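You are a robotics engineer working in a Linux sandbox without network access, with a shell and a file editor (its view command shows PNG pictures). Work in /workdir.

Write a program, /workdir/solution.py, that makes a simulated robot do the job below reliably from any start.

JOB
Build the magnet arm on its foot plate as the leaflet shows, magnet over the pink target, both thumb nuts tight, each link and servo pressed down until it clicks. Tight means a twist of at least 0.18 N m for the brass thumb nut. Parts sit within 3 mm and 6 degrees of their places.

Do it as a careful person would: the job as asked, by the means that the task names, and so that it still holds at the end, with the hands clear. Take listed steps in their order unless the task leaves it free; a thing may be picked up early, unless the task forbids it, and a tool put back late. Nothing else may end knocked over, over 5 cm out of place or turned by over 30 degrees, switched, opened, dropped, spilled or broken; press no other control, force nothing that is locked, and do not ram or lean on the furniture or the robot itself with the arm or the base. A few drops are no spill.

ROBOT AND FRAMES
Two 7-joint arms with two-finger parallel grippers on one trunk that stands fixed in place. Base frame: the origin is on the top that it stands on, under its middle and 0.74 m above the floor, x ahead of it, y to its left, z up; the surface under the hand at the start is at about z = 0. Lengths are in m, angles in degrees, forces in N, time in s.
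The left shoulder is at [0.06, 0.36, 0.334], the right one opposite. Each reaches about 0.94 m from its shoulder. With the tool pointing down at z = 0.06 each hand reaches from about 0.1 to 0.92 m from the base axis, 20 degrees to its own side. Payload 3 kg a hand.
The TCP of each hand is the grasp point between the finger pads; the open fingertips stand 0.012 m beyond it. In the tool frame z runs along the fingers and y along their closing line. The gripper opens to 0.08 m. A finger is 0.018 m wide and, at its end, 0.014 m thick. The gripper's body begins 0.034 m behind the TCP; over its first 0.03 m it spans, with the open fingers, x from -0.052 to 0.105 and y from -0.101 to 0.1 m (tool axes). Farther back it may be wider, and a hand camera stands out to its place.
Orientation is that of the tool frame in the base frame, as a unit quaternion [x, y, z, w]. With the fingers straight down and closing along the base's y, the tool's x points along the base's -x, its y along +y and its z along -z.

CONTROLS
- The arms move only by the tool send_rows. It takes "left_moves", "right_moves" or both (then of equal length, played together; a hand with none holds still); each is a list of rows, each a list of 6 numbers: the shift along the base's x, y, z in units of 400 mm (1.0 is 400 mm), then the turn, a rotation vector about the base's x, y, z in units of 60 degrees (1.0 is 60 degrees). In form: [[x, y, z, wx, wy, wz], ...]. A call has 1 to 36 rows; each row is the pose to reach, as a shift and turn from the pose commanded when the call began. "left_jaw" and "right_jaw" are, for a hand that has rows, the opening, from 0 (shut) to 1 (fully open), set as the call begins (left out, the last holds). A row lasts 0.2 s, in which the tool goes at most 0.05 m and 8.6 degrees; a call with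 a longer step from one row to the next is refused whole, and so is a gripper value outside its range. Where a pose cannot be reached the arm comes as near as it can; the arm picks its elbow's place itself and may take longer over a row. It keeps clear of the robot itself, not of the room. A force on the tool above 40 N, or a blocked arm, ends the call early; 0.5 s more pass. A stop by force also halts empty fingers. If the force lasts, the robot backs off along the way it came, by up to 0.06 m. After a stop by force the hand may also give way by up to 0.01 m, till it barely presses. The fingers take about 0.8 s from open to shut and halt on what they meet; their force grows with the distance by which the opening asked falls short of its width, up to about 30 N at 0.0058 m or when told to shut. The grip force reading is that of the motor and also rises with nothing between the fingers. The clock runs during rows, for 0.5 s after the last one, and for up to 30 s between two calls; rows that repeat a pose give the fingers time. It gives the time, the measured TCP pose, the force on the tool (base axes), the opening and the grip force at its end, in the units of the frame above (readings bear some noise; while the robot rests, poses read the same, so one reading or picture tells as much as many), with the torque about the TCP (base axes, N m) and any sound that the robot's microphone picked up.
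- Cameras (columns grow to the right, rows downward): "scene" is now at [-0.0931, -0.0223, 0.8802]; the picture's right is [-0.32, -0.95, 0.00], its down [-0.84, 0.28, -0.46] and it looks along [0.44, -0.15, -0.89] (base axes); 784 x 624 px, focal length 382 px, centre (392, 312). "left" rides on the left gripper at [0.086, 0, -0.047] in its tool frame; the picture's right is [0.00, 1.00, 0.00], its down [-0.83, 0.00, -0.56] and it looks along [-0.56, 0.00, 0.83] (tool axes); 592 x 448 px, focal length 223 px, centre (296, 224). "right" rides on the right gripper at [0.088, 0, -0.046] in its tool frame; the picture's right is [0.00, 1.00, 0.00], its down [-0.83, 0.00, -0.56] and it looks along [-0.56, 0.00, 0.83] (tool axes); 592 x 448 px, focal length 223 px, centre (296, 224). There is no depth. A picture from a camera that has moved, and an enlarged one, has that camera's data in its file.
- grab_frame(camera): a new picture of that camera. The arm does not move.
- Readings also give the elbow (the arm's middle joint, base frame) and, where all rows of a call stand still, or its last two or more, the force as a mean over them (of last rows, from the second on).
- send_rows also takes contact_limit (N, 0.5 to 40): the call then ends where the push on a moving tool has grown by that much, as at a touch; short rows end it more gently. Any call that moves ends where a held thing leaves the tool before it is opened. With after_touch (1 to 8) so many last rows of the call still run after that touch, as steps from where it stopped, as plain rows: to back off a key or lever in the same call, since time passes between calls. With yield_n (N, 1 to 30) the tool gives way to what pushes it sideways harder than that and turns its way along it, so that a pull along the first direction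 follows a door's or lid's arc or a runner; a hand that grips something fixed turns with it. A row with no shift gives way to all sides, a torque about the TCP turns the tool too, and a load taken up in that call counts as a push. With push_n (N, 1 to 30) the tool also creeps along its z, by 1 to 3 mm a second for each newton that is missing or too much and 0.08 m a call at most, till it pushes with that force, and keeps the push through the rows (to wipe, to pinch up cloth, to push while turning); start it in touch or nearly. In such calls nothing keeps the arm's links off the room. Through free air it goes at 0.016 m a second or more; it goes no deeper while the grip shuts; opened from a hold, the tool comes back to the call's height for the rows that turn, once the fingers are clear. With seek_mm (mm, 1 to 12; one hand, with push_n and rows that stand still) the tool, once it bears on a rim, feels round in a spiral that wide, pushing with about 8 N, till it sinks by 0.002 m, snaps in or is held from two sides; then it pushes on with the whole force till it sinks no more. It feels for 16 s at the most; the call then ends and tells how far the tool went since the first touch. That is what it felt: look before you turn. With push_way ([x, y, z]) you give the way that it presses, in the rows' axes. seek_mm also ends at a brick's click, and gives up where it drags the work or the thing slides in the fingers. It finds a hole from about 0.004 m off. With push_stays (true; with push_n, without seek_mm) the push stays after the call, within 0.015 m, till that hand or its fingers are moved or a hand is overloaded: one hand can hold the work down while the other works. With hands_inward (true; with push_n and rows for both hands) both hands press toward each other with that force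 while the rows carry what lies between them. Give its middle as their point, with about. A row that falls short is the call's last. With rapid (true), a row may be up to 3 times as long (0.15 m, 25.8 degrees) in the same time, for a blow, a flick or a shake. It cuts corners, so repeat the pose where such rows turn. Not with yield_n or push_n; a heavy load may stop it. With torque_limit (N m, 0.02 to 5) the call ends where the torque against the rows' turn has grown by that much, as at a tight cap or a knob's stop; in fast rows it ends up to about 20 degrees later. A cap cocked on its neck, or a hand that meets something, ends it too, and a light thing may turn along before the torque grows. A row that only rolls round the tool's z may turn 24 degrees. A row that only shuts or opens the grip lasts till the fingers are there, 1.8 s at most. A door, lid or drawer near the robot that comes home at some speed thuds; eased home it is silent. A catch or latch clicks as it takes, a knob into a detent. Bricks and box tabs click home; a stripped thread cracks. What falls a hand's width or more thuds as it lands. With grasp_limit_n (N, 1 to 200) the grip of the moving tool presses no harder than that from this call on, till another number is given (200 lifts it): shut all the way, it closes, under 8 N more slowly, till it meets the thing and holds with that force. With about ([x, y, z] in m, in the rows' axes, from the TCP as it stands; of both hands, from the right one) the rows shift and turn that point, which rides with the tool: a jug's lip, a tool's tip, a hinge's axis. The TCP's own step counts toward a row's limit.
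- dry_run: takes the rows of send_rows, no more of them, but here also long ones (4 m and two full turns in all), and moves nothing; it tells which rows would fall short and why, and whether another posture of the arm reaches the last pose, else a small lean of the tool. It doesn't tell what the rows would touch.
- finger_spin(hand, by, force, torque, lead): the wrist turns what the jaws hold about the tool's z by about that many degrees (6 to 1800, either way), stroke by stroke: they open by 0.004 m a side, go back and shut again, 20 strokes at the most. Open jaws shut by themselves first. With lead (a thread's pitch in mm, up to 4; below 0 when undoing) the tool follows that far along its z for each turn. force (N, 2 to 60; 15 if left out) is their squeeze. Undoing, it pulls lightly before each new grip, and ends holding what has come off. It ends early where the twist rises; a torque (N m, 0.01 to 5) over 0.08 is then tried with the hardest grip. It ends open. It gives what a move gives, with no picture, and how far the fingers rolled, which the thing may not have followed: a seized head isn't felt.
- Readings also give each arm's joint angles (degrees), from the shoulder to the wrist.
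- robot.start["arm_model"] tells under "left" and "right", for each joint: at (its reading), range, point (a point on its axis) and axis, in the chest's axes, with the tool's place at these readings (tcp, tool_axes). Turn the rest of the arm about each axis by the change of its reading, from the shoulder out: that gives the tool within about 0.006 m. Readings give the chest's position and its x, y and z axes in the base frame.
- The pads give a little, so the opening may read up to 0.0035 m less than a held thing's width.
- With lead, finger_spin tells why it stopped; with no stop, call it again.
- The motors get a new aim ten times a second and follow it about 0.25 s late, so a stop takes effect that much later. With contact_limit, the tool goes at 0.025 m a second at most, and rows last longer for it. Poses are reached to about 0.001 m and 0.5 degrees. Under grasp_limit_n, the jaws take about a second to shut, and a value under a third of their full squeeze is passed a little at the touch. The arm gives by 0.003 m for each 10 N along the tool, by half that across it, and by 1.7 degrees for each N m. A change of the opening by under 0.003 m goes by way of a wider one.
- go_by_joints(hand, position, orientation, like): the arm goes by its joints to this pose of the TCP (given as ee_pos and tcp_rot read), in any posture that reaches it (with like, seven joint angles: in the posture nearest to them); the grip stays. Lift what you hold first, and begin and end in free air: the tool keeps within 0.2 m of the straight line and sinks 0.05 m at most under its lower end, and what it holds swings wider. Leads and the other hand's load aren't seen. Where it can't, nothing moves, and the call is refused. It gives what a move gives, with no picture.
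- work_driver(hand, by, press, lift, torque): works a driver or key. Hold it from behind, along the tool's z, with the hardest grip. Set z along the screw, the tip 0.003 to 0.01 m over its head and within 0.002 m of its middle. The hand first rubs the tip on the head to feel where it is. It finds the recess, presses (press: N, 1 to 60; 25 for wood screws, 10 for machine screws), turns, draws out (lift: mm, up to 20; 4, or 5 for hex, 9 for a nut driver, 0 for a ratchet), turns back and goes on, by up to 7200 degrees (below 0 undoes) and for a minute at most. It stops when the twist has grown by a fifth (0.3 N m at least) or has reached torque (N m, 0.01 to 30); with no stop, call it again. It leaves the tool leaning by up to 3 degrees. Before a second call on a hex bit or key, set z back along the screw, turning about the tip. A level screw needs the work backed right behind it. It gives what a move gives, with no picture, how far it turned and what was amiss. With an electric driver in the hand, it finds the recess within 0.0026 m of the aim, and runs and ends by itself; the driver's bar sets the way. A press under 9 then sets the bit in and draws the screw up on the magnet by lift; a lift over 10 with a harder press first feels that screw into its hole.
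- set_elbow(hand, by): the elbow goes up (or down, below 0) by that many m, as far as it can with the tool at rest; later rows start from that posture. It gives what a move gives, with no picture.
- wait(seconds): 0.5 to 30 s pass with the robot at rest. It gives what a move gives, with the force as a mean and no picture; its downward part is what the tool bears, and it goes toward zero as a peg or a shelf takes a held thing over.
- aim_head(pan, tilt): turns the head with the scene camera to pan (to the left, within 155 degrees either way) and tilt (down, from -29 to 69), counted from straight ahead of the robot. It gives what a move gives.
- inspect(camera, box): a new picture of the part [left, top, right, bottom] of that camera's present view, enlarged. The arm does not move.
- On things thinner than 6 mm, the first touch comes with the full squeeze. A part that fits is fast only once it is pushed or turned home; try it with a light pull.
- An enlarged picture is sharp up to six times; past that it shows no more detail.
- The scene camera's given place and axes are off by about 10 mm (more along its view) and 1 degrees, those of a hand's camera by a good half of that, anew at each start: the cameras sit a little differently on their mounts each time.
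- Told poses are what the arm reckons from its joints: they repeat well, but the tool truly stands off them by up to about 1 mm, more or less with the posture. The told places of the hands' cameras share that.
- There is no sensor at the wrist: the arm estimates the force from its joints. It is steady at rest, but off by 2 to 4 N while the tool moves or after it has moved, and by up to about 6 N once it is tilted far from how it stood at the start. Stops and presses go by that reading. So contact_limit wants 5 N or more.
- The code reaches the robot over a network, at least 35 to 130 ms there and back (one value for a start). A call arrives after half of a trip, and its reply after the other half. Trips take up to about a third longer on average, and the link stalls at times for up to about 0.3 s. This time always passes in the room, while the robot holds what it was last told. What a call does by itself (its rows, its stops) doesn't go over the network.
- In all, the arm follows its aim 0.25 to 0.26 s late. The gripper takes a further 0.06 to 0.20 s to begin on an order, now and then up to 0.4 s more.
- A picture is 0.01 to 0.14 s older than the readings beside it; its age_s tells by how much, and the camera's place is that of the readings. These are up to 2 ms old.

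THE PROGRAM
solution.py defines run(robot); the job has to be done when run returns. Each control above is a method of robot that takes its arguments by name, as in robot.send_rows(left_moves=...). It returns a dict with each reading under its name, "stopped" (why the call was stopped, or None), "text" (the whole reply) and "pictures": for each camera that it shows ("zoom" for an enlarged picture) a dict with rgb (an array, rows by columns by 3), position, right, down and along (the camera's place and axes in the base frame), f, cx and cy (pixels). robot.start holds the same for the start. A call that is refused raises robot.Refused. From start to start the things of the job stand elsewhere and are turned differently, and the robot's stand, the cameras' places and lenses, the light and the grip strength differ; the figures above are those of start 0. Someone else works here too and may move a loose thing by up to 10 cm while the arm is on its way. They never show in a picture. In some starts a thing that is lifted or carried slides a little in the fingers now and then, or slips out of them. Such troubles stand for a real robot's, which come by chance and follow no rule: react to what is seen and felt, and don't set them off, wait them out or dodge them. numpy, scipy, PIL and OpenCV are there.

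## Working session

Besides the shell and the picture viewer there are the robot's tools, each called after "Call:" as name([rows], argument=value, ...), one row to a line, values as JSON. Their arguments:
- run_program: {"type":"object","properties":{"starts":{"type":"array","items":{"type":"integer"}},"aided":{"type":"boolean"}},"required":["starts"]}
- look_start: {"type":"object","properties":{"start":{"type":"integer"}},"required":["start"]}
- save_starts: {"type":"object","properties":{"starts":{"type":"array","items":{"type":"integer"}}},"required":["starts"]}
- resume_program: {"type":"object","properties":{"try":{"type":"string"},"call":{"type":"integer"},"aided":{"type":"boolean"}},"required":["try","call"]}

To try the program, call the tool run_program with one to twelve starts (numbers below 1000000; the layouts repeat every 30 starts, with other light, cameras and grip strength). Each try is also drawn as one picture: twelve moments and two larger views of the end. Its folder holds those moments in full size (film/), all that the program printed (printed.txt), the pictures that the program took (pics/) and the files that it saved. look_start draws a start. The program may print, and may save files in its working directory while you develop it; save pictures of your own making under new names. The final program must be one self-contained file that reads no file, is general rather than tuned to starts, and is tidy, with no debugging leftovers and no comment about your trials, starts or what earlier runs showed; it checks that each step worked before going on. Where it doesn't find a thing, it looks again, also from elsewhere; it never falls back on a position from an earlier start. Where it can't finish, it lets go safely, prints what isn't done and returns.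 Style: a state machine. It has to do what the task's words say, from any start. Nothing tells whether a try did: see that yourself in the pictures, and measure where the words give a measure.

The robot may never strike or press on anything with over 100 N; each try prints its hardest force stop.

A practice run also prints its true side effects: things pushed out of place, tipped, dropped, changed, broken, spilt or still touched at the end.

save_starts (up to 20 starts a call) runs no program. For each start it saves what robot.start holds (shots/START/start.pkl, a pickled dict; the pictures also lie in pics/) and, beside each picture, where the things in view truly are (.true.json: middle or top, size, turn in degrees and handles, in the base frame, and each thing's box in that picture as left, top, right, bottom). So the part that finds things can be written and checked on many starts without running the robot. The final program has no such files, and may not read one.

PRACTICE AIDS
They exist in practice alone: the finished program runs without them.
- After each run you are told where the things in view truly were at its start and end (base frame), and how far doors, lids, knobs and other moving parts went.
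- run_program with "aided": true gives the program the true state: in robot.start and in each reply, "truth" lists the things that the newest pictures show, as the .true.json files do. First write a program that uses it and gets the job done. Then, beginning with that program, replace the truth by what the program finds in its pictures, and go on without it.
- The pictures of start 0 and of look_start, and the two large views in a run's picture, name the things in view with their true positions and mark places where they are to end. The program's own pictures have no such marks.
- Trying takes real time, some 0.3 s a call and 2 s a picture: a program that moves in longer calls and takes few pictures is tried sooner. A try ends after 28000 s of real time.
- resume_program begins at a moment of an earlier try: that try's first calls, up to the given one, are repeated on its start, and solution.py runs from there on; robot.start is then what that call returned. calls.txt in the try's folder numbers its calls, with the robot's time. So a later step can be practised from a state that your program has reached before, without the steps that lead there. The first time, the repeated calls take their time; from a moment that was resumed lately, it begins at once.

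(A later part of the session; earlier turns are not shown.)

```bash
cd /workdir; cat src/i_finding.py src/j_scene.py src/k_planner.py
```

```text
# ---------------------------------------------------------------- finding things on the table

def ramp(values, zero, one):
    return np.clip((values - zero) / (one - zero), 0, 1)


def grown(mask, cells):
    disc = cv2.getStructuringElement(cv2.MORPH_ELLIPSE, (2 * cells + 1,) * 2)
    return cv2.dilate(mask.astype(np.uint8), disc) > 0


class Ground:
    """A picture laid flat on the table: log brightness, redness and yellowness for each cell."""

    CELL = 2 * MM
    X, Y = np.arange(-0.06, 0.8, CELL), np.arange(-0.95, 0.8, CELL)
    PLACES = np.stack(np.broadcast_arrays(X[:, None], Y, 0.0), -1)

    def __init__(self, view, robot_spheres):
        self.view, self.pixels = view, view.pixels(self.PLACES)
        self.seen = view.shows(self.pixels) & ~self.behind((), robot_spheres)
        red, green, blue = np.moveaxis(np.log(sample(view.smooth, self.pixels) + 4), -1, 0)
        self.tone = np.stack([green, red - green, green - blue], -1)
        self.free = self.odd = self.likeness = None

    def behind(self, things, spheres=()):
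        return sample(self.view.covered(things, spheres), self.pixels) > 0

    def flat(self, points):
        """Where the rays through some points meet the table."""
        eye = self.view.eye
        return eye[:2] + (points[..., :2] - eye[:2]) * eye[2] / np.maximum(eye[2] - points[..., 2:], 0.01)

    def cells(self, points):
        cells = np.round((self.flat(points) - self.PLACES[0, 0, :2]) / self.CELL).astype(int)
        return np.clip(cells[..., 0], 0, len(self.X) - 1), np.clip(cells[..., 1], 0, len(self.Y) - 1)

    def step(self, axis, near, far):
        """How much the tone changes across each cell, between the two bands `near` to `far` metres from it."""
        kernel = np.zeros(2 * round(far / self.CELL) + 1)
        count = round((far - near) / self.CELL)
        kernel[:count], kernel[-count:] = -1 / count, 1 / count
        return np.nan_to_num(correlate1d(np.where(self.seen[..., None], self.tone, np.nan), kernel, axis))

    def leaflets(self):
        """The leaflets, by their lower edges, where wood gives way to paper."""
        change = self.step(0, 0.002, 0.014)
        edge = ramp(-change[..., 2], 0, 0.1) + ramp(change[..., 0], -0.1, 0.2) * ramp(-change[..., 2], 0, 0.04)
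        width = round((CARD.shape.high[0] - CARD.shape.low[0]) / self.CELL)
        fronts, found = np.flatnonzero((self.X > 0.4) & (self.X < 0.66)), []
        across = np.arange(-width // 2, width // 2)
        while True:
            best = (1.1, None)
            for yaw in np.arange(-15, 15.1, 1):
                kernel = np.zeros((width + 1, width + 1), np.float32)
                kernel[width // 2 - np.round(across * math.tan(math.radians(yaw))).astype(int), across + width // 2] = 1
                votes = cv2.filter2D(edge, -1, kernel / width, borderType=cv2.BORDER_CONSTANT)[fronts]
                i, j = np.unravel_index(votes.argmax(), votes.shape)
                if votes[i, j] > best[0]:
                    best = (votes[i, j], Thing(CARD, frame(self.PLACES[fronts[i], j]) @ turn("z", yaw - 90)))
            if best[1] is None:
                return found
            found.append(best[1])
            best[1].score = best[0]  #D
            edge[grown(self.behind(found[-1:]), 10)] = 0

    def right_edge(self, leaflets):
        """Where the table meets the side wall: the wood's yellow ends there."""
        change = np.clip(self.step(1, 0.0, 0.02)[..., 2], -0.12, 0.12) * ~grown(self.behind(leaflets), 14)
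        votes = change[(self.X > 0.25) & (self.X < 0.7)].mean(0) * (self.Y < -0.3)
        if votes.max() < 0.025:
            raise Trouble("the table's right edge is not to be seen")
        self.votes = votes.max()  #D
        return self.Y[votes.argmax()]

    def read_paints(self, wall, known):
        """Compares each cell with the bare wood around it. `free` cells are table not hidden by known things."""
        table = (self.X[:, None] > -0.04) & (self.X[:, None] < 0.72) & (self.Y > wall + 0.005)
        self.free = self.seen & table & ~grown(self.behind(known), 2)
        if self.free.sum() < 500:
            raise Trouble("the picture shows too little of the table")
        wood = np.median(self.tone[self.free & (self.Y < max(0.4, self.Y[self.free.any(0)][0] + 0.2))], 0)
        for limits in ((0.9, 0.07, 0.1), (0.35, 0.04, 0.06), (0.2, 0.03, 0.035)):
            bare = (self.free & (np.abs(self.tone - wood) < limits).all(-1))[::5, ::5, None].astype(np.float32)
            sums = np.dstack([self.tone[::5, ::5] * bare, bare])
            sums = cv2.GaussianBlur(sums, (0, 0), 3.5) + 0.05 * cv2.GaussianBlur(sums, (0, 0), 12) + 1e-4 * sums.mean((0, 1))
            wood = cv2.resize(sums[..., :3] / sums[..., 3:], self.seen.shape[::-1])
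        light, red, yellow = np.moveaxis(self.tone - wood, -1, 0)
        self.dev = self.tone - wood  #D
        pale = ramp(-0.6 * red - yellow, 0.03, 0.11) * ramp(-red, 0.4, 0.25) * ramp(red, 0.15, 0.05)
        black = ramp(-light, 0.45, 0.8) * ramp(np.abs(red), 0.5, 0.3) * ramp(yellow, 0.5, 0.25)
        glare = ramp(light, 0.05, 0.2) * ramp(-red, 0.05, 0.1) * ramp(yellow, -0.08, 0.0)
        paints = {
            "black": black,
            "grey": pale * ramp(-light, 1.2, 0.8),
            "white": pale,
            "steel": np.maximum(np.maximum(pale, black), ramp(light, 0.15, 0.3)),
            "red": ramp(red, 0.15, 0.45),
            "pink": ramp(red, 0.05, 0.2) * ramp(-yellow, 0.08, 0.2),
            "blue": ramp(-red, 0.2, 0.4) * ramp(-yellow, 0.2, 0.4),
            "yellow": np.maximum(ramp(yellow, 0.12, 0.4) * ramp(np.abs(red), 0.55, 0.35), glare),
        }
        self.odd = np.maximum(np.max(list(paints.values()), 0), ramp(-red, 0.2, 0.4)) > 0.6
        paints["wood"] = (0.55 + 0.25 * ramp(yellow, 0.0, 0.06)) * ~self.odd
        self.likeness = {paint: np.where(self.seen, 2 * value - 1, 0).astype(np.float32)
                         for paint, value in paints.items()}

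    def patches(self, kind):
        """The cells of each patch of a kind's paint that could be a thing of that kind, likeliest first."""
        painted = (self.likeness[kind.paint] > 0) & grown(self.free, 12)
        count, labels = cv2.connectedComponents(grown(painted, 2).astype(np.uint8))
        area = (kind.shape.paints == kind.paint).sum() / 4
        whole, free = (np.bincount(labels[cells], minlength=count) for cells in (painted, painted & self.free))
        misfit = np.abs(np.log(np.maximum(free, 1) / area))
        wanted = (free > 0.3 * whole) & (free > 0.08 * area)
        return [self.PLACES[labels == k] for k in np.argsort(misfit) if k and wanted[k]]

    def silhouette(self, shape, pose):
        """The skin points of a shape that the camera sees, about 3 mm apart, and their paints."""
        points = carry(pose, shape.skin)
        order = np.argsort(-points[:, 2])
        front = order[thinned(self.flat(points[order]), 3 * MM)]
        return points[front], shape.paints[front]

    def agreement(self, points, paints):
        """How well the cells behind painted points (... x n x 3) match their paints, from -1 to 1."""
        rows, columns = self.cells(points)
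        total = weights = 0.0
        for paint in set(paints):
            chosen = paints == paint
            weight = math.sqrt(chosen.sum()) * (0.3 if paint == "wood" else 1)
            total = total + weight * self.likeness[paint][rows[..., chosen], columns[..., chosen]].mean(-1)
            weights += weight
        return total / weights

    def spill(self, thing):
        """How much of the free table just around a thing has the thing's own paint."""
        inside = self.behind([thing])
        around = grown(inside, 5) & ~grown(inside, 2) & self.free
        return (self.likeness[thing.kind.paint][around] > 0).sum() / max(around.sum(), 1)

    def guesses(self, kind, rest, patch):
        """For each heading of a resting thing: how well it can be laid over a patch, and the pose for that."""
        patch = patch[thinned(patch, max(2.9 * MM, math.sqrt(len(patch) / 250) * self.CELL))]
        eye, whole = self.view.eye, 360 / kind.folds if rest[2, 2] ** 2 > 0.999 else 360
        own = carry(rest, kind.shape.skin[kind.shape.paints == kind.paint].mean(0))
        start = eye + (patch.mean(0) - eye) * (1 - own[2] / eye[2])
        for yaw in np.arange(0, whole, whole / math.ceil(math.radians(whole) * kind.shape.radius / (8 * MM))):
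            pose = frame(start * (1, 1, 0)) @ turn("z", yaw) @ frame(-own * (1, 1, 0)) @ rest
            points, paints = self.silhouette(kind.shape, pose)
            main = points[paints == kind.paint]
            if len(main) < 3:
                continue
            key = main[np.linalg.norm(self.flat(main) - self.flat(main).mean(0), axis=1).argmin()]
            shifts = (eye + (patch - eye) * (1 - key[2] / eye[2]) - key) * (1, 1, 0)
            some = np.concatenate([np.flatnonzero(paints == paint)[::1 + (paints == paint).sum() // 120]
                                   for paint in set(paints)])
            values = self.agreement(points[some] + shifts[:, None], paints[some])
            best = values > values.max() - 0.03
            middle = np.linalg.norm(shifts[best] - shifts[best].mean(0), axis=1).argmin()
            yield values.max(), frame(shifts[best][middle]) @ pose


# ---------------------------------------------------------------- what is where

class Scene:
    """What the robot knows of the table. `built` follows STEPS, so it begins with the plate."""

    def __init__(self):
        self.wall = -math.inf
        self.leaflets, self.built, self.loose = [], [], []
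        self.clutter = np.zeros((0, 4))
        self.bare = np.zeros(Ground.PLACES.shape[:2], bool)

    @property
    def things(self):
        return self.leaflets + self.built + self.loose

    def missing(self):
        """The kinds of the parts that are still needed and whose place is not known."""
        kinds = [step.kind for step in STEPS[len(self.built):]]
        for thing in self.loose:
            if thing.kind in kinds:
                kinds.remove(thing.kind)
        return kinds

    def forget(self, thing):
        self.loose = [other for other in self.loose if other is not thing]

    def seat(self, number):
        """Where the part of a step is to stand."""
        step = STEPS[number]
        return (self.built[step.on].pose if step.on < len(self.built) else self.seat(step.on)) @ step.seat

    def step_of(self, thing):
        return next((n for n in range(len(self.built), len(STEPS)) if STEPS[n].kind is thing.kind), len(STEPS))

    def obstacles(self, without=(), until=0):
        """Spheres on everything in the way, as it will stand when the step `until` is due."""
        tower = self.built + [Thing(STEPS[n].kind, self.seat(n)) for n in range(len(self.built), until)]
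        loose = [thing for thing in self.loose if thing not in without and self.step_of(thing) >= until]
        return np.concatenate([self.clutter] + [
            spheres(carry(thing.pose, thing.shape.cloud), margin)
            for things, margin in ((tower, 0.0), (loose, 2 * MM), (self.leaflets, 10 * MM)) for thing in things])

    def space(self, arm, without=(), until=0):
        return Space(arm, self.obstacles(without, until), self.wall)


def resting_prior(kind, pose, shift=6):
    """How far a thing that rests on the table may be from a guess of its pose."""
    if kind is PLATE:
        return stiffness(pose, (15, 15, 15), (1, 1, 4))
    return stiffness(pose, (shift, shift, 1), (0.5, 0.5, 8 if kind.folds < 360 or pose[2, 2] ** 2 < 0.9 else 0.01))


@dataclass
class Sighting:
    """A camera's told pose, and the plate's pose as fitted in that camera's frame."""
    told: np.ndarray
    seen: np.ndarray
    weight: np.ndarray


def reconcile(sightings, plate, plate_spread):
    """The correction of a camera's pose, and the plate's pose, that agree best with some sightings."""
    floor = np.diag(np.repeat([0.3 * MM, math.radians(0.08)], 3) ** 2)
    roots = [np.linalg.cholesky(np.linalg.inv(np.linalg.inv(seen.weight + np.eye(6)) + floor)).T for seen in sightings]
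    spread = np.r_[np.full(3, 0.01), np.full(3, 0.02), plate_spread * np.array([1, 1, 0.03, 0.4, 0.4, 4])]

    def misfit(x):
        back = inverse(plate @ twist(x[6:]))
        return np.concatenate([root @ untwist(back @ seen.told @ twist(x[:6]) @ seen.seen)
                               for root, seen in zip(roots, sightings)] + [x / spread])

    best = least_squares(misfit, np.zeros(12), x_scale=0.001)
    DEV[0].log("reconcile", best.x * 1000, round(best.cost, 1))  #D
    return twist(best.x[:6]), level(plate @ twist(best.x[6:] * (1, 1, 0, 1, 1, 1)))


class Finder:
    """Finds things in pictures and enters them in the scene."""

    ORDER = (YELLOW_LINK, RED_LINK, BRACKET, BASE_SERVO, SHOULDER_SERVO, ELBOW_SERVO, TURNTABLE, COIL, NUT, CORE)
    FROM_AFAR = {CORE: CORE_IN_BLOCK, NUT: PLAIN_NUT}

    def __init__(self, rig, scene):
        self.rig, self.scene = rig, scene

    def landmarks(self, view):
        """Finds the leaflets and the side wall in a wide picture."""
        ground = Ground(view, self.rig.body())
        self.scene.leaflets = ground.leaflets()
        self.scene.wall = ground.right_edge(self.scene.leaflets)
        DEV[0].log("landmarks", [(l.pose[:2, 3], heading(l.pose)) for l in self.scene.leaflets], self.scene.wall)  #D

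    def strips(self, first):
        """Enlarged pictures of the head's camera across the table, beginning near y = first."""
        for y in sorted(np.arange(self.scene.wall + 0.15, 0.5, 0.27), key=lambda y: abs(y - first)):
            yield self.rig.head.look(np.array([(x, y + side, 0) for x in (0.03, 0.53) for side in (-0.2, 0.2)]))

    def ground(self, camera, view):
        ground = Ground(view, self.rig.body())
        ground.read_paints(self.scene.wall, self.scene.things + camera.blinkers())
        return ground

    def identify(self, camera, ground, kind, rests=(np.eye(4),)):
        """An enlarged picture of a thing of this kind that a ground shows, and its fit there; or None."""
        blockers, options = self.scene.things + camera.blinkers(), []
        least = 0.0 if kind in (PLATE, CORE_IN_BLOCK) else 0.3
        for patch in ground.patches(kind)[:6]:
            guesses = [sorted(ground.guesses(kind, rest, patch), key=lambda guess: -guess[0]) for rest in rests]
            top = max((found[0][0] for found in guesses if found), default=-1)
            if top > least:
                options.append((top, [pose for found in guesses for value, pose in found[:14] if value > top - 0.25]))
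        for top, poses in sorted(options, key=lambda option: -option[0])[:3]:
            view = camera.look(np.concatenate([carry(pose, kind.shape.corners) for pose in poses]), 0.01)
            fit = max((fit_pose(view, kind.shape, pose, 0.008 if kind is PLATE else 0.006, resting_prior(kind, pose),
                                blockers, 500) for pose in poses), key=lambda fit: fit.score)
            paint = ground.agreement(*ground.silhouette(kind.shape, fit.pose))
            spill = ground.spill(Thing(kind, fit.pose))
            DEV[0].found(camera, view, kind, fit, top=top, paint=paint, spill=spill)  #D
            if fit.score - spill > 0.47 and (kind is PLATE or paint > max(least, top - 0.3)):
                return view, fit
        return None

    def scan(self, camera, view):
        """Looks for the missing parts in one picture, and returns its ground."""
        scene, ground = self.scene, self.ground(camera, view)
        for kind in sorted(scene.missing(), key=self.ORDER.index):
            found = self.identify(camera, ground, self.FROM_AFAR.get(kind, kind))
            if found:
                pose = found[1].pose
                things = [Thing(kind, pose)]
                if kind is CORE:
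                    scene.loose = [thing for thing in scene.loose if thing.kind is not BLOCK]
                    things = [Thing(BLOCK, pose), Thing(CORE, raised(pose, 4 * MM))]
                scene.loose += things
                ground.free &= ~grown(ground.behind(things), 3)
                apart = np.linalg.norm(scene.clutter[:, :2] - things[0].middle[:2], axis=1)
                scene.clutter = scene.clutter[apart > things[0].shape.radius + 0.01]
        scene.bare |= ground.free & ~ground.odd
        return ground

    def map_clutter(self, grounds):
        """Enters all else that stands on the table, as columns that no picture looks through."""
        heights = np.arange(0.01, 0.12, 0.012)
        points = Ground.PLACES[::5, ::5, None] + heights[:, None] * UP
        empty, taken = np.zeros(points.shape[:3], bool), np.zeros(points.shape[:3], bool)
        for ground in grounds:
            cells = ground.cells(points)
            odd = grown(cv2.erode(ground.odd.astype(np.uint8), np.ones((5, 5))), 5)
            empty |= (ground.free & ~odd)[cells]
            taken |= (ground.free & odd & ~grown(ground.behind(self.scene.things), 8))[cells]
        points = points[np.logical_and.accumulate(~empty & taken[..., :1], axis=2)]
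        known = np.r_[self.scene.obstacles(), self.rig.feet]
        distance, nearest = cKDTree(known[:, :2]).query(points[:, :2])
        self.scene.clutter = spheres(points[distance > known[nearest, 3] + 0.015], 0.008)

    def blockers(self, camera, thing):
        held = [camera.held] if camera.load else []
        return [other for other in self.scene.things if other is not thing] + held + camera.blinkers()

    def refit(self, camera, view, thing, reach, turns=(0,)):
        """The best fit of a loose thing near its known pose, also tried turned about its middle."""
        kind = PLAIN_NUT if thing.kind is NUT and view.scale(thing.middle) < 4000 else thing.kind
        guesses = [frame(thing.middle) @ turn("z", yaw) @ frame(-thing.middle) @ thing.pose for yaw in turns]
        return max((fit_pose(view, kind.shape, guess, reach, resting_prior(kind, guess), self.blockers(camera, thing))
                    for guess in guesses), key=lambda fit: fit.score)

    def drop_the_moved(self, camera, view):
        """Forgets the loose parts that a picture should show plainly and does not."""
        for thing in self.scene.loose:
            points = carry(thing.pose, thing.shape.cloud)
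            plain = view.shows(view.pixels(points)) & ~hidden_by(self.blockers(camera, thing), points, view.eye)
            if thing.kind not in (BLOCK, CORE) and plain.mean() > 0.85 and view.scale(thing.middle) > 700:
                fit = self.refit(camera, view, thing, 0.005)
                DEV[0].found(camera, view, thing.kind, fit, neighbour=1)  #D
                if fit.score < 0.33:
                    self.scene.forget(thing)


# ---------------------------------------------------------------- choosing hands, grips and places

APPROACH = 0.09


@dataclass
class Plan:
    """A hand takes a thing to a goal: the seat of a step, or (with no step) a place on the table."""
    thing: Thing
    arm: Arm
    grip: Grip
    goal: np.ndarray
    step: Step | None
    cost: float

    @property
    def hover(self):
        """How high over its goal the thing is looked at."""
        return hover_over(self.step)


def hover_over(step):
    return max(0.06, step.depth * MM + 0.03) if step else 0.04


class Planner:
    """Decides what to move next. Plans that went wrong are liked less from then on."""

    def __init__(self, rig, scene):
        self.rig, self.scene = rig, scene
        self.setbacks = Counter()

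    def spaces(self, without, until=0):
        return [self.scene.space(arm, without, until) for arm in self.rig.arms]

    def dislike(self, plan):
        self.setbacks[plan.arm, plan.grip] += 6
        self.setbacks[plan.arm, plan.thing.kind] += 2

    def picks(self, thing, spaces, bound, to_seat=False):
        """The ways to pick a thing up, each with its cost, as long as one could still cost less than bound()."""
        for grip in sorted(thing.kind.grips, key=lambda grip: grip.cost):
            if grip.cost > bound():
                return
            pose = thing.pose @ grip.pose
            for space in spaces if grip.seats or not to_seat else ():
                access = space.access(pose, backed(pose, APPROACH), grip.opening)
                if access and space.can_lift(pose, grip, thing.kind):
                    setbacks = self.setbacks[space.arm, grip] + self.setbacks[space.arm, thing.kind]
                    yield space, grip, grip.cost + access.cost + setbacks

    def pick_cost(self, thing, until=0, without=()):
        least = math.inf
        for *_, cost in self.picks(thing, self.spaces([thing, *without], until), lambda: least - 8):
            least = min(least, cost)
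        return least

    def transfer(self, thing, goals, step, spaces):
        """The best plan that takes a thing to one of some goals, or None."""
        best = None
        for space, grip, cost in self.picks(thing, spaces, lambda: best.cost - 9 if best else math.inf, bool(step)):
            for goal in goals:
                pose = goal @ grip.pose
                access = space.access(pose, raised(pose, hover_over(step)), grip.opening)
                if access and (not best or cost + access.cost < best.cost):
                    best = Plan(thing, space.arm, grip, goal, step, cost + access.cost)
        return best

    def install(self, thing, without=()):
        """The best plan that takes a thing straight to its seat when its step is due, or None."""
        number = self.scene.step_of(thing)
        step, seats = STEPS[number], thing.kind.alike(self.scene.seat(number))
        spaces = self.spaces([thing, *without], number)
        if step.finish is Finish.TIGHTEN:
            grip = thing.kind.grips[0]
            if min(spaces[0].hand_room(seat @ grip.pose, grip.width + 8 * MM) for seat in seats) < MM:
                return None
        return self.transfer(thing, seats, step, spaces)

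    def clearings(self, thing):
        """Places on the bare table for a thing: roomy, near it, and apart from each other."""
        obstacles = np.r_[self.scene.obstacles([thing]), self.scene.obstacles([thing], len(STEPS)), self.rig.feet]
        taken = (~grown(self.scene.bare, 12) | (Ground.X[:, None] < 0.06)).astype(np.uint8)
        for x, y, _, radius in obstacles[obstacles[:, 2] < 0.3]:
            cv2.circle(taken, (round((y - Ground.Y[0]) / Ground.CELL), round((x - Ground.X[0]) / Ground.CELL)),
                       math.ceil(radius / Ground.CELL), 1, -1)
        room = cv2.distanceTransform(1 - taken, cv2.DIST_L2, 5)[::10, ::10] * Ground.CELL - thing.shape.radius
        places = Ground.PLACES[::10, ::10][room > 0.01]
        cost = -np.minimum(room[room > 0.01], 0.09) + 0.06 * np.linalg.norm(places - thing.middle, axis=1)
        chosen = [thing.middle]
        for place in places[np.argsort(cost)]:
            if len(chosen) <= 12 and min(math.dist(place[:2], other[:2]) for other in chosen) > 0.05:
                chosen.append(place)
        return chosen[1:]

    def relocation(self, thing):
        """A plan that moves a thing to a clearing from which it can go straight to its seat, or None."""
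        if thing.kind in (BLOCK, CORE) or self.pick_cost(thing) == math.inf:
            return None
        spaces = self.spaces([thing])
        for place in self.clearings(thing):
            goals = [frame(place) @ turn("z", heading(thing.pose) + yaw) for yaw in range(0, 360, 30)]
            for _ in range(3):
                plan = self.transfer(thing, goals, None, spaces)
                if not plan:
                    break
                if self.install(Thing(thing.kind, plan.goal), [thing]):
                    return plan
                goals = [goal for goal in goals if 45 < gap(goal, plan.goal)[1] < 135]
        return None

    def make_room_for(self, thing):
        """A plan that moves a part which is in the way of a thing or of its seat, or None."""
        seat = self.scene.seat(self.scene.step_of(thing))[:2, 3]
        near = [other for other in self.scene.loose if other is not thing and other.kind not in (BLOCK, CORE)
                and min(math.dist(other.middle[:2], place) for place in (thing.middle[:2], seat)) < 0.2]
        stuck = self.pick_cost(thing) == math.inf
        for group in [[other] for other in near] + [near]:
            if self.pick_cost(thing, 0, group) < math.inf if stuck else self.install(thing, group):
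                plan = next(filter(None, map(self.relocation, group)), None)
                if plan:
                    return plan
        return None

    def rescue(self):
        """A plan that moves a part which the growing arm would soon put out of reach, or None."""
        for thing in self.scene.loose:
            number = self.scene.step_of(thing)
            if len(self.scene.built) < number < len(STEPS):
                later = self.pick_cost(thing, number)
                if later > 18 and self.pick_cost(thing) < later - 6:
                    plan = self.relocation(thing)
                    if plan:
                        return plan
        return None

    def next_plan(self):
        kind = STEPS[len(self.scene.built)].kind
        due = [thing for thing in self.scene.loose if thing.kind is kind]
        if not due:
            raise Trouble(f"the {kind.name} is not to be found")
        plan = (self.rescue() or min(filter(None, map(self.install, due)), key=lambda plan: plan.cost, default=None)
                or next(filter(None, map(self.relocation, due)), None)
                or next(filter(None, map(self.make_room_for, due)), None))
        if not plan:
            raise Trouble(f"no hand can bring the {kind.name} to its seat")
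        return plan
```

```bash
cd /workdir; cat src/l_job.py
```

```text
# ---------------------------------------------------------------- the job

class State(Enum):
    SURVEY = auto()
    CALIBRATE = auto()
    SEARCH = auto()
    CHOOSE = auto()
    APPROACH = auto()
    GRASP = auto()
    ALIGN = auto()
    SET_DOWN = auto()
    INSERT = auto()
    PRESS = auto()
    TIGHTEN = auto()
    RELEASE = auto()
    RECOVER = auto()
    INSPECT = auto()
    GIVE_UP = auto()
    DONE = auto()


class Job:
    """The state machine. Each state is the method of that name and returns the next state."""

    PATIENCE = 12

    def __init__(self, robot):
        self.rig, self.scene = Rig(robot), Scene()
        self.finder, self.planner = Finder(self.rig, self.scene), Planner(self.rig, self.scene)
        self.uncalibrated, self.head_sighting, self.mapped = list(self.rig.arms), None, False
        self.plan, self.focus = None, np.zeros(3)
        self.troubles, self.last_trouble = Counter(), None
        self.clicks_before, self.tries = 0, 0

    def run(self, state=State.SURVEY):
        while state is not State.DONE:
            DEV[0].state(self, state)  #D
            try:
                state = getattr(self, state.name.lower())()
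            except Trouble as trouble:
                DEV[0].log("TROUBLE", trouble)  #D
                self.last_trouble = trouble
                self.troubles[len(self.scene.built)] += 1
                state = State.RECOVER if self.troubles[len(self.scene.built)] <= self.PATIENCE else State.GIVE_UP

    def free_space(self, arm, without=()):
        """Parks the other arm and gives the space that this one may move in."""
        self.scene.space(self.rig.other(arm)).park()
        return self.scene.space(arm, without)

    def park_both(self):
        for arm in self.rig.arms:
            self.scene.space(arm).park()

    # ---- getting to know the table

    def survey(self):
        """Takes the arms out of the head's view and finds the leaflets, the wall and the foot plate."""
        head = self.rig.head
        for arm in self.rig.arms:
            if not arm.parked:
                arm.glide(raised(arm.pose, 0.08))
        self.park_both()
        head.aim((0, -15, 15)[self.troubles[0] % 3], 62)
        self.finder.landmarks(head.lens)
        for strip in self.finder.strips(-0.1):
            found = self.finder.identify(head, self.finder.ground(head, strip), PLATE)
            if found:
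                view, fit = found
                self.head_sighting = Sighting(view.told, inverse(view.pose) @ fit.pose, fit.weight)
                place = view.eye + (fit.pose[:3, 3] - view.eye) * view.eye[2] / (view.eye[2] - fit.pose[2, 3])
                self.scene.built = [Thing(PLATE, level(frame(place, fit.pose[:3, :3])))]
                return State.CALIBRATE
        raise Trouble("the foot plate is not to be seen")

    def calibrate(self):
        """Finds how a hand's camera sits on its mount, from pictures of the plate while the wrist turns."""
        arm, plate = self.uncalibrated[0], self.scene.built[0]
        space, sightings, guess = self.free_space(arm), [], plate.pose
        along = 0.05 + SIDES[arm.name] * (0.02 + 0.02 * (self.troubles[1] % 3))
        for farther, wrist in ((0.09, -45), (0, -45), (0, 75), (0, -165)):
            spot = carry(guess, (along + SIDES[arm.name] * farther, 0, 0.16))
            joints = space.nearest_posture(tool_down(spot, 180), PARKED)
            if joints is None:
                continue
            pose = tool_down(spot, 180 + joints[6] - wrist)
            space.travel(pose, np.r_[joints[:6], wrist])
            view = arm.look(plate.corners, 0.02)
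            fit = fit_pose(view, PLATE.shape, plate.pose, 0.008 if sightings else 0.018,
                           stiffness(plate.pose, (15, 15, 15), (2, 2, 3)), arm.blinkers())
            DEV[0].found(arm, view, PLATE, fit)  #D
            if fit.score > 0.5:
                sightings.append(Sighting(view.told, inverse(view.pose) @ fit.pose, fit.weight))
                first = len(self.uncalibrated) == len(self.rig.arms)
                arm.correction, plate.pose = reconcile(sightings, guess, 0.015 if first else 0.004)
        if len(sightings) < 3:
            raise Trouble(f"the {arm.name} camera does not show the foot plate well")
        self.uncalibrated.remove(arm)
        if self.uncalibrated:
            return State.CALIBRATE
        head = self.rig.head
        head.correction = reconcile([self.head_sighting], plate.pose, 0.0005)[0]
        self.park_both()
        self.finder.landmarks(head.look())
        self.focus = plate.middle
        return State.SEARCH

    def look_out(self, spot, facing):
        """Brings a hand's camera over the table to look at a spot, and returns that arm or None."""
        options = []
        for space in self.planner.spaces(()):
            for yaw in facing + np.arange(-150, 181, 30):
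                pose = tool_down(spot + 0.38 * UP, yaw) @ frame((0.14, 0, 0))
                joints, cost = space.postures(pose)
                if len(joints) and space.hand_room(pose, 0.08) > 0.03:
                    options.append((cost.min() + abs(yaw - facing) / 12, space, pose, joints[cost.argmin()]))
        if not options:
            return None
        _, space, pose, joints = min(options, key=lambda option: option[0])
        self.free_space(space.arm).travel(pose, joints)
        space.arm.jaws(0.08)
        return space.arm

    def views(self):
        """Cameras with their pictures of the table: first the head's, then the hands' from more and more places."""
        self.park_both()
        for strip in self.finder.strips(self.focus[1]):
            yield self.rig.head, strip
        spots = [np.array([x, y, 0]) for x in (0.14, 0.36) for y in np.arange(self.scene.wall + 0.14, 0.5, 0.22)]
        rounds = [(self.focus * (0, 1, 0) + (0.3, 0.13 * side, 0), 25 * side) for side in SIDES.values()]
        rounds += [(spot, facing) for facing in (0, 180) for spot in sorted(spots, key=lambda s: math.dist(s, self.focus))]
        for spot, facing in rounds:
            arm = self.look_out(spot, facing)
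            if arm:
                yield arm, arm.look()

    def search(self):
        """Looks until all parts are found. The first time it also maps what else stands on the table."""
        grounds, cameras = [], Counter()
        if self.scene.missing() or not self.mapped:
            for camera, view in self.views():
                grounds.append(self.finder.scan(camera, view))
                cameras[camera is self.rig.head] += 1
                if not self.scene.missing() and (self.mapped or cameras[False] >= 2):
                    break
        if not self.mapped:
            self.finder.map_clutter(grounds)
            self.mapped = True
        return State.CHOOSE

    # ---- moving one part

    def choose(self):
        if len(self.scene.built) == len(STEPS):
            return State.INSPECT
        self.plan = None
        self.plan, self.tries = self.planner.next_plan(), 0
        self.focus = self.plan.thing.middle
        DEV[0].plan(self.plan)  #D
        return State.APPROACH

    def pick_access(self, space):
        pose = self.plan.thing.pose @ self.plan.grip.pose
        access = space.access(pose, backed(pose, APPROACH), self.plan.grip.opening)
        if not access:
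            raise Trouble(f"there is no room to grasp the {self.plan.thing.kind.name}")
        return pose, access

    def locate(self, view, reach, turns=(0,)):
        """Measures the planned thing's pose anew."""
        thing = self.plan.thing
        fit = self.finder.refit(self.plan.arm, view, thing, reach, turns)
        DEV[0].found(self.plan.arm, view, thing.kind, fit)  #D
        if fit.score < 0.4:
            self.scene.forget(thing)
            raise Trouble(f"the {thing.kind.name} is not where it was")
        thing.pose = fit.pose

    def approach(self):
        """Brings the open hand over the thing, making sure that it and its neighbours are still there."""
        arm, thing, grip = self.plan.arm, self.plan.thing, self.plan.grip
        self.free_space(arm)
        pose, access = self.pick_access(self.scene.space(arm, [thing]))
        arm.jaws(grip.opening)
        self.scene.space(arm).travel(backed(pose, APPROACH), access.joints)
        known = len(self.scene.loose)
        self.finder.drop_the_moved(arm, arm.look())
        if len(self.scene.loose) < known:
            raise Trouble("something on the table has been moved")
        turns = {CORE: (0, 30), NUT: (0,), COIL: (0,)}.get(thing.kind, range(0, 360 // thing.kind.folds, 90))
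        self.locate(arm.look(thing.corners, 0.015), 0.006, turns)
        if gap(pose, thing.pose @ grip.pose)[1] > 20:
            return State.CHOOSE
        pose, _ = self.pick_access(self.scene.space(arm, [thing]))
        arm.glide(backed(pose, 0.04), 0.1)
        self.locate(arm.look(thing.corners, 0.008), 0.003)
        return State.GRASP

    def grasp(self):
        arm, thing, grip = self.plan.arm, self.plan.thing, self.plan.grip
        pose = thing.pose @ grip.pose
        arm.glide(backed(pose, 0.032), 0.1)
        arm.shift(arm.way_to(pose), 0.025, contact_limit=9)
        DEV[0].pose("down", arm, pose)  #D
        self.scene.forget(thing)
        if gap(arm.pose, pose)[0] > 3 * MM:
            raise Trouble(f"the fingers met something over the {thing.kind.name}")
        arm.jaws(0)
        DEV[0].pose("shut", arm, pose, grip.width)  #D
        if not -2.5 * MM < arm.width - grip.width < 1.5 * MM:
            raise Trouble(f"the fingers did not close well on the {thing.kind.name}")
        arm.load = Load(thing.kind, inverse(grip.pose), grip.width)
        arm.shift(lift_of(thing.kind) * UP, 0.06)
        return State.ALIGN

    def sight_line(self, space, pose):
        """The tool pose over the goal, and its posture, from which the camera sees most of the seat."""
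        arm, step, options = self.plan.arm, self.plan.step, []
        for x, y in ((0, 0), (-25, 0), (0, 35), (0, -35), (-25, 35), (-25, -35))[:6 if step else 1]:
            look = raised(pose, self.plan.hover)
            look[:2, 3] += (pose[:2, :2] @ (x, y)) * MM
            access = space.access(pose, look, arm.width)
            if access and space.hand_room(look, arm.width, arm.load) > 5 * MM:
                seen = 1.0
                if step:
                    parent, eye = self.scene.built[step.on], (look @ arm.mount)[:3, 3]
                    points = carry(parent.pose, parent.shape.seen_from(carry(inverse(parent.pose), eye), 3)[1])
                    points = points[np.linalg.norm(points - self.mouth, axis=1) < 0.05]
                    blockers = arm.blinkers(look) + [Thing(arm.load.kind, look @ arm.load.pose)]
                    seen = 1 - hidden_by(blockers, points, eye).mean()
                options.append((access.cost / 50 + math.hypot(x, y) / 500 - seen, look, access.joints))
        if not options:
            raise Trouble(f"the {arm.name} hand cannot reach the goal with this grip")
        DEV[0].log("sight", [round(o[0], 2) for o in options])  #D
        return min(options, key=lambda option: option[0])[1:]

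    @property
    def mouth(self):
        """Where the held part's foot stands when it first meets its seat."""
        return self.plan.goal[:3, 3] + self.plan.step.depth * MM * UP

    def measure_load(self, view):
        """Measures how the part lies in the fingers, also if it has slid or swung between the pads."""
        arm, kind = self.plan.arm, self.plan.arm.load.kind
        tool, spin = arm.pose[:3, :3], {NUT: 10, COIL: 0.01}.get(kind, 0.7)
        guess = arm.held.pose
        fit = fit_pose(view, kind.shape, guess, 0.003, stiffness(guess, (1.5, 0.7, 1.5), (0.5, 1.5, spin), tool), arm.blinkers())
        if fit.score < 0.55:
            for swing in (0, -10, 10, -22, 22):
                guess = arm.pose @ turn("y", swing) @ arm.load.pose
                wide = fit_pose(view, kind.shape, guess, 0.01, stiffness(guess, (6, 0.7, 6), (0.7, 8, spin), tool), arm.blinkers())
                fit = wide if wide.score > fit.score + 0.03 else fit
        DEV[0].found(arm, view, kind, fit, moved=untwist(arm.load.pose @ inverse(fit.pose) @ arm.pose) * -1000)  #D
        if fit.score < 0.35:
            raise Trouble(f"the {kind.name} is not to be made out in the hand")
        arm.load.pose = inverse(arm.pose) @ fit.pose

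    def measure_seat(self, view):
        """Measures the part that the held one goes onto, and moves the goal with it."""
        arm, step = self.plan.arm, self.plan.step
        parent = self.scene.built[step.on]
        prior = stiffness(parent.pose, (2, 2, 1), (0.3, 0.3, 1.0 if parent.kind.folds < 360 else 0.01))
        fit = fit_pose(view, parent.shape, parent.pose, 0.003, prior, self.finder.blockers(arm, parent))
        DEV[0].found(arm, view, parent.kind, fit, moved=untwist(inverse(parent.pose) @ fit.pose) * 1000)  #D
        if fit.score < 0.35:
            raise Trouble(f"the {parent.kind.name} is not to be made out")
        seats = step.kind.alike(level(fit.pose @ step.seat))
        self.plan.goal = min(seats, key=lambda seat: gap(seat, self.plan.goal)[1])

    def tool_at_goal(self):
        """The tool's pose with the held part at its goal. A round part may keep its heading."""
        arm, goal = self.plan.arm, self.plan.goal
        if arm.load.kind.folds >= 12:
            goal = goal @ turn("z", heading(self.plan.grip.pose @ arm.load.pose))
        return goal @ inverse(arm.load.pose)

    def align(self):
        """Carries the part over its goal and measures both in one picture."""
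        arm, step = self.plan.arm, self.plan.step
        space = self.scene.space(arm)
        self.tries += 1
        space.travel(*self.sight_line(space, self.tool_at_goal()))
        points = arm.held.corners
        if step:
            near = self.scene.built[step.on].corners
            points = np.r_[points, near[np.linalg.norm(near - self.mouth, axis=1) < 0.075]]
        view = arm.look(points, 0.01)
        self.measure_load(view)
        if not step:
            return State.SET_DOWN
        self.measure_seat(view)
        return State.INSERT

    def let_go(self):
        arm = self.plan.arm
        width, arm.load = arm.load.width, None
        arm.jaws(width + 0.012)
        arm.glide(backed(arm.pose, 0.05), 0.08)

    def set_down(self):
        arm, pose = self.plan.arm, self.tool_at_goal()
        arm.glide(raised(pose, 0.012), 0.08)
        arm.shift(arm.way_to(raised(pose, -2 * MM)), 0.015, contact_limit=6)
        DEV[0].pose("set", arm, pose)  #D
        thing = Thing(arm.load.kind, frame(arm.held.pose[:3, 3] * (1, 1, 0)) @ turn("z", heading(arm.held.pose)))
        if arm.held.pose[2, 3] > 4 * MM:
            raise Trouble(f"the {thing.kind.name} met something over the table")
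        self.let_go()
        self.scene.loose.append(thing)
        self.plan.thing = thing
        self.locate(arm.look(thing.corners, 0.01), 0.004)
        return State.CHOOSE

    def height(self):
        """How far the held part still stands over its goal."""
        return self.plan.arm.held.pose[2, 3] - self.plan.goal[2, 3]

    def insert(self):
        """Lowers the part into its seat, feeling for the way in where it bears on the rim."""
        arm, step = self.plan.arm, self.plan.step
        depth = step.depth * MM
        arm.glide(raised(self.tool_at_goal(), self.plan.hover), 0.1)
        arm.glide(raised(self.tool_at_goal(), depth + 0.008), 0.08)
        self.measure_load(arm.look(arm.held.corners, 0.008))
        over = raised(self.tool_at_goal(), depth + 0.003)
        arm.glide(over, 0.05)
        arm.trim(over, arm.load.pose[:3, 3])
        DEV[0].seat("over", self)  #D
        self.clicks_before = self.rig.clicks
        stopped = arm.shift(-0.009 * UP, 0.008, contact_limit=6)
        DEV[0].seat("mouth", self)  #D
        if stopped and self.height() > depth - 2.5 * MM:
            arm.stay(2, push_n=8, seek_mm=3, push_way=[0, 0, -1])
            DEV[0].seat("seek", self)  #D
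            if self.height() > depth - 2.5 * MM:
                raise Trouble(f"the {step.kind.name} does not find its way in")
        if step.finish is Finish.TIGHTEN:
            return State.TIGHTEN
        if self.height() > MM:
            arm.shift(-(self.height() + 3 * MM) * UP, 0.02, contact_limit=6)
            DEV[0].seat("slide", self)  #D
        return State.PRESS

    def press(self):
        """Presses a link or servo down until it clicks, and any other part lightly onto its seat."""
        arm, step = self.plan.arm, self.plan.step
        if step.finish is Finish.CLICK:
            for force in (10, 16, 22, 28):
                if self.rig.clicks == self.clicks_before:
                    arm.stay(5, push_n=force, push_way=[0, 0, -1])
                    DEV[0].seat(f"push{force}", self)  #D
            if self.rig.clicks == self.clicks_before:
                raise Trouble(f"the {step.kind.name} does not click")
        elif self.height() > 1.5 * MM:
            arm.stay(8, push_n=6, push_way=[0, 0, -1])
            DEV[0].seat("push", self)  #D
            if self.height() > 2.5 * MM:
                raise Trouble(f"the {step.kind.name} does not go all the way in")
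        return State.RELEASE

    def tighten(self):
        """Spins the nut down its stud, then tries it with the full grip until it holds the twist."""
        arm, grip = self.plan.arm, self.plan.grip
        arm.load = None
        lowest = self.plan.goal[2, 3] + grip.pose[2, 3] - 1.5 * MM
        for _ in range(5):
            turns = np.clip((arm.pose[2, 3] - lowest) / (0.8 * MM), 0.5, 3)
            stopped = arm.move("finger_spin", hand=arm.name, by=360 * turns, force=15, torque=0.25, lead=0.8)
            centred = tool_down(np.r_[self.plan.goal[:2, 3], max(arm.pose[2, 3], lowest + MM)], heading(arm.pose))
            DEV[0].pose("spun", arm, centred, arm.pose[2, 3] - lowest)  #D
            arm.glide(centred, 0.05)
            if stopped or centred[2, 3] < lowest + 2 * MM:
                arm.jaws(0)
                if abs(arm.width - grip.width) > 2.5 * MM:
                    raise Trouble("the fingers have lost the nut")
                stopped = arm.rows([(0, 0, 0, 0, 0, -0.04 * k) for k in range(1, 13)], torque_limit=0.24)
                DEV[0].pose("tried", arm, centred)  #D
                if "torque" in stopped:
                    arm.load = Load(NUT, inverse(grip.pose), grip.width)
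                    return State.RELEASE
        raise Trouble("the nut does not get tight")

    def release(self):
        """Lets go and looks whether the part sits in its seat."""
        arm, step = self.plan.arm, self.plan.step
        thing = Thing(step.kind, self.plan.goal)
        self.let_go()
        view = arm.look(thing.corners, 0.01)
        prior = stiffness(thing.pose, (2, 2, 2), (2, 2, {NUT: 10, COIL: 0.01, CORE: 10}.get(step.kind, 2)))
        fit = fit_pose(view, thing.shape, thing.pose, 0.004, prior, self.finder.blockers(arm, thing))
        DEV[0].found(arm, view, step.kind, fit, moved=untwist(inverse(thing.pose) @ fit.pose) * 1000)  #D
        self.scene.built.append(Thing(step.kind, self.scene.seat(len(self.scene.built))))
        return State.CHOOSE

    # ---- trouble, and the end

    def recover(self):
        """Backs out of whatever went wrong and goes on from where things stand."""
        plan = self.plan
        if plan and plan.arm.load:
            plan.arm.shift(max(0.01, plan.hover - self.height()) * UP if self.height() < plan.hover else 0.01 * UP, 0.04)
            if self.tries >= 3:
                self.planner.dislike(plan)
                self.plan, self.tries = replace(plan, goal=plan.thing.pose, step=None), 0
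            return State.ALIGN
        if plan:
            self.plan = None
            self.planner.dislike(plan)
            if not plan.arm.parked:
                plan.arm.jaws(max(plan.arm.width, plan.grip.opening))
                plan.arm.shift(plan.arm.way_to(backed(plan.arm.pose, 0.05)), 0.08)
        if not self.scene.built:
            return State.SURVEY
        return State.CALIBRATE if self.uncalibrated else State.SEARCH

    def inspect(self):
        self.park_both()
        print("The magnet arm is built.")
        return State.DONE

    def give_up(self):
        print(f"Stopped because {self.last_trouble}.")
        print("Not done: " + ", ".join(step.kind.name for step in STEPS[max(1, len(self.scene.built)):]))
        return State.DONE


def run(robot):
    Job(robot).run()
```

View /workdir/start0/pics/000_scene.png

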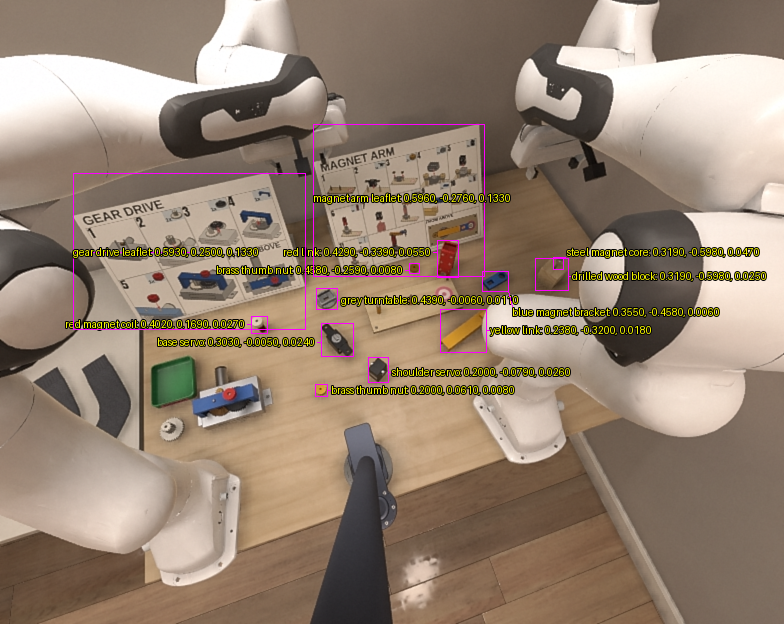

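```bash
cd /workdir; cat dev/vis.py dev/mont.py dev/lay.py; cat solution.py; ls runs; ls runs/$(ls runs | tail -1); ls -R runs/$(ls runs | tail -1) | head -40; head -20 runs/$(ls runs | tail -1)/calls.txt; cat shots/0/pics/*scene*.true.json | head -c 1500
```

```text
from build import *
from mont import mont
import pickle
np.set_printoptions(precision=3,suppress=True,linewidth=200)
def overlay(view,items,im=None,gain=1.0,col=(0,255,0)):
    im=np.clip(255*(view.rgb/255.)**(1/gain),0,255).astype(np.uint8).copy() if im is None else im
    for shape,pose in items:
        _,p=shape.seen_from(carry(inverse(pose),view.eye))
        for u in view.pixels(carry(pose,p)):
            x,y=int(round(u[0])),int(round(u[1]))
            if 0<=x<im.shape[1]-1 and 0<=y<im.shape[0]-1: im[y,x]=col; im[y,x+1]=col
    return im
import sys,pickle,numpy as np,cv2
def mont(ims,cols,path='/tmp/m.png',scale=1.0,labels=None):
    ims=[cv2.resize(np.ascontiguousarray(m),None,fx=scale,fy=scale,interpolation=cv2.INTER_AREA) if scale!=1 else np.ascontiguousarray(m).copy() for m in ims]
    H=max(m.shape[0] for m in ims);W=max(m.shape[1] for m in ims)
    o=np.zeros((H*((len(ims)+cols-1)//cols),W*cols,3),np.uint8)
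    for i,m in enumerate(ims):
        if labels: cv2.putText(m,str(labels[i]),(4,16),0,0.5,(0,255,0),1)
        o[(i//cols)*H:(i//cols)*H+m.shape[0],(i%cols)*W:(i%cols)*W+m.shape[1]]=m
    cv2.imwrite(path,o[:,:,::-1])
if __name__=='__main__':
    R=pickle.load(open(sys.argv[1],'rb')); idx=[int(a) for a in sys.argv[2].split(',')]
    mont([R[i]['pic']['rgb'] for i in idx],int(sys.argv[3]),scale=float(sys.argv[4]) if len(sys.argv)>4 else 1,labels=idx)
import json,glob,sys
for s in range(20):
    T={}
    for c in ('scene','left','right'):
        for t in json.load(open(f'shots/{s}/pics/000_{c}.true.json'))['things']:
            T[(t['name'],tuple(t['centre']))]=t
    print(s,' '.join(f"{t['name'].split()[0][:4]}{t['name'].split()[-1][:2]}({t['centre'][0]*1000:.0f},{t['centre'][1]*1000:.0f},{t['yaw']:.0f})" for t in sorted(T.values(),key=lambda t:t['name']) if t['name'] not in('drilled wood block',)))
import sys,os; sys.dont_write_bytecode=True; sys.path.insert(0,'/workdir/dev'); os.environ['OMP_NUM_THREADS']=os.environ['OPENBLAS_NUM_THREADS']='1'
from build import *
import traceback,pickle
def run(robot):
    D=[]
    try:
        j=Job(robot); L,R=j.rig.arms
        for a in (L,R): a.glide(raised(a.pose,.08))
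        j.park_both()
        sp=lambda a:Space(a,np.zeros((0,4)),-.53)
        def go(a,T):
            s=sp(a); s.robot=j.rig.feet; s.spheres=s.robot; s.travel(T)
        cam=frame([.40,.06,.50],np.array([[-1,0,0],[0,0,-1],[0,-1,0]]).T)@turn('x',0)
        go(R,tool_down([.40,-.2,.45],180))
        best=None
        for roll in (0,180,90,-90):
            T=cam@turn('z',roll)@inverse(L.mount); s=sp(L); s.robot=j.rig.feet; J,c=s.postures(T)
            print(roll,T[:3,3],len(J),c.min(initial=99))
            if len(J) and (best is None or c.min()<best[0]): best=(c.min(),T)
        go(L,best[1])
        for yaw in (180,90,135):
            go(R,tool_down([.40,-.2,.45],yaw)); v=L.look(carry(R.pose,[[x,y,z] for x in(-.1,.1) for y in(-.1,.1) for z in (-.13,.01)]),0); D.append((v,R.pose))
        T=tool_down([.40,-.16,.5],0)@frame(); T=frame([.40,-.14,.5],np.array([[0,0,1],[1,0,0],[0,1,0]]).T); go(R,T)
        v=L.look(carry(R.pose,[[x,y,z] for x in(-.1,.1) for y in(-.1,.1) for z in (-.05,)]),0.01); D.append((v,R.pose))
    except Exception: traceback.print_exc()
    pickle.dump([(v.rgb,v.pose,v.f,v.centre,T) for v,T in D],open('g.pkl','wb'))
002_start3
003_start3
004_start3
005_start3
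006_start3
007_start3
008_start3
009_start3
010_start3
011_start3
012_start3
013_start3
015_start0
015_start11
015_start13
015_start18
015_start44
015_start5
015_start6
015_start9
016_start3
017_start3
calls.txt
film
film.png
g.pkl
pics
printed.txt
solution.py
runs/017_start3:
calls.txt
film
film.png
g.pkl
pics
printed.txt
solution.py

runs/017_start3/film:
00_0s.png
01_0s.png
02_6s.png
03_6s.png
04_6s.png
05_12s.png
06_12s.png
07_18s.png
08_18s.png
09_18s.png
10_22s.png
11_22s.png

runs/017_start3/pics:
000_left.json
000_left.png
000_right.json
000_right.png
000_scene.json
000_scene.png
012_zoom.json
012_zoom.png
015_zoom.json
015_zoom.png
018_zoom.json
018_zoom.png
021_zoom.json
021_zoom.png
1 1.2 s send_rows
2 2.5 s send_rows
3 4.0 s go_by_joints
4 5.7 s go_by_joints
5 7.2 s go_by_joints
6 8.8 s go_by_joints
7 10.6 s go_by_joints
8 12.4 s go_by_joints
9 13.2 s send_rows
10 13.4 s inspect
11 15.0 s go_by_joints
12 16.6 s go_by_joints
13 16.8 s inspect
14 18.4 s go_by_joints
15 18.5 s inspect
16 20.3 s go_by_joints
17 22.1 s go_by_joints
18 22.2 s inspect
{"time_s": 0.0, "things": [{"name": "base servo", "centre": [0.303, -0.005, 0.024], "size": [0.104, 0.032, 0.047], "yaw": -155.0, "tilt": 0, "foot_top_z": [0.0, 0.047], "box": [321, 323, 353, 356]}, {"name": "red magnet coil", "centre": [0.402, 0.169, 0.027], "size": [0.027, 0.027, 0.053], "yaw": -78.0, "tilt": 0, "foot_top_z": [0.0, 0.053], "box": [251, 316, 267, 333]}, {"name": "steel magnet core", "centre": [0.319, -0.598, 0.047], "size": [0.013, 0.015, 0.086], "yaw": 117.0, "tilt": 0, "foot_top_z": [0.004, 0.09], "box": [553, 257, 563, 269]}, {"name": "brass thumb nut", "centre": [0.458, -0.259, 0.008], "size": [0.026, 0.026, 0.016], "yaw": -107.0, "tilt": 0, "foot_top_z": [0.0, 0.016], "box": [409, 263, 419, 273]},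 {"name": "brass thumb nut", "centre": [0.2, 0.061, 0.008], "size": [0.026, 0.026, 0.016], "yaw": -145.0, "tilt": 0, "foot_top_z": [0.0, 0.016], "box": [315, 384, 327, 396]}, {"name": "grey turntable", "centre": [0.439, -0.006, 0.011], "size": [0.055, 0.055, 0.021], "yaw": -75.0, "tilt": 0, "foot_top_z": [0.0, 0.021], "box": [316, 288, 337, 309]}, {"name": "shoulder servo", "centre": [0.2, -0.079, 0.026], "size": [0.036, 0.037, 0.052], "yaw": 124.0, "tilt": 0, "foot_top_z": [0.0, 0.052], "box": [368, 357, 388, 382]}, {"name": "red link", "centre": [0.429, -0.339, 0.055], "size": [0.036, 0.035, 0.109], "yaw": -128.0, "tilt": 0, "foot_top_z": [0.0, 0.109], "box": [437, 240, 458, 277]}, {"name": "yellow link", "centre": [0.238, -0.32, 0.018], "size": [0.142, 0.029
```

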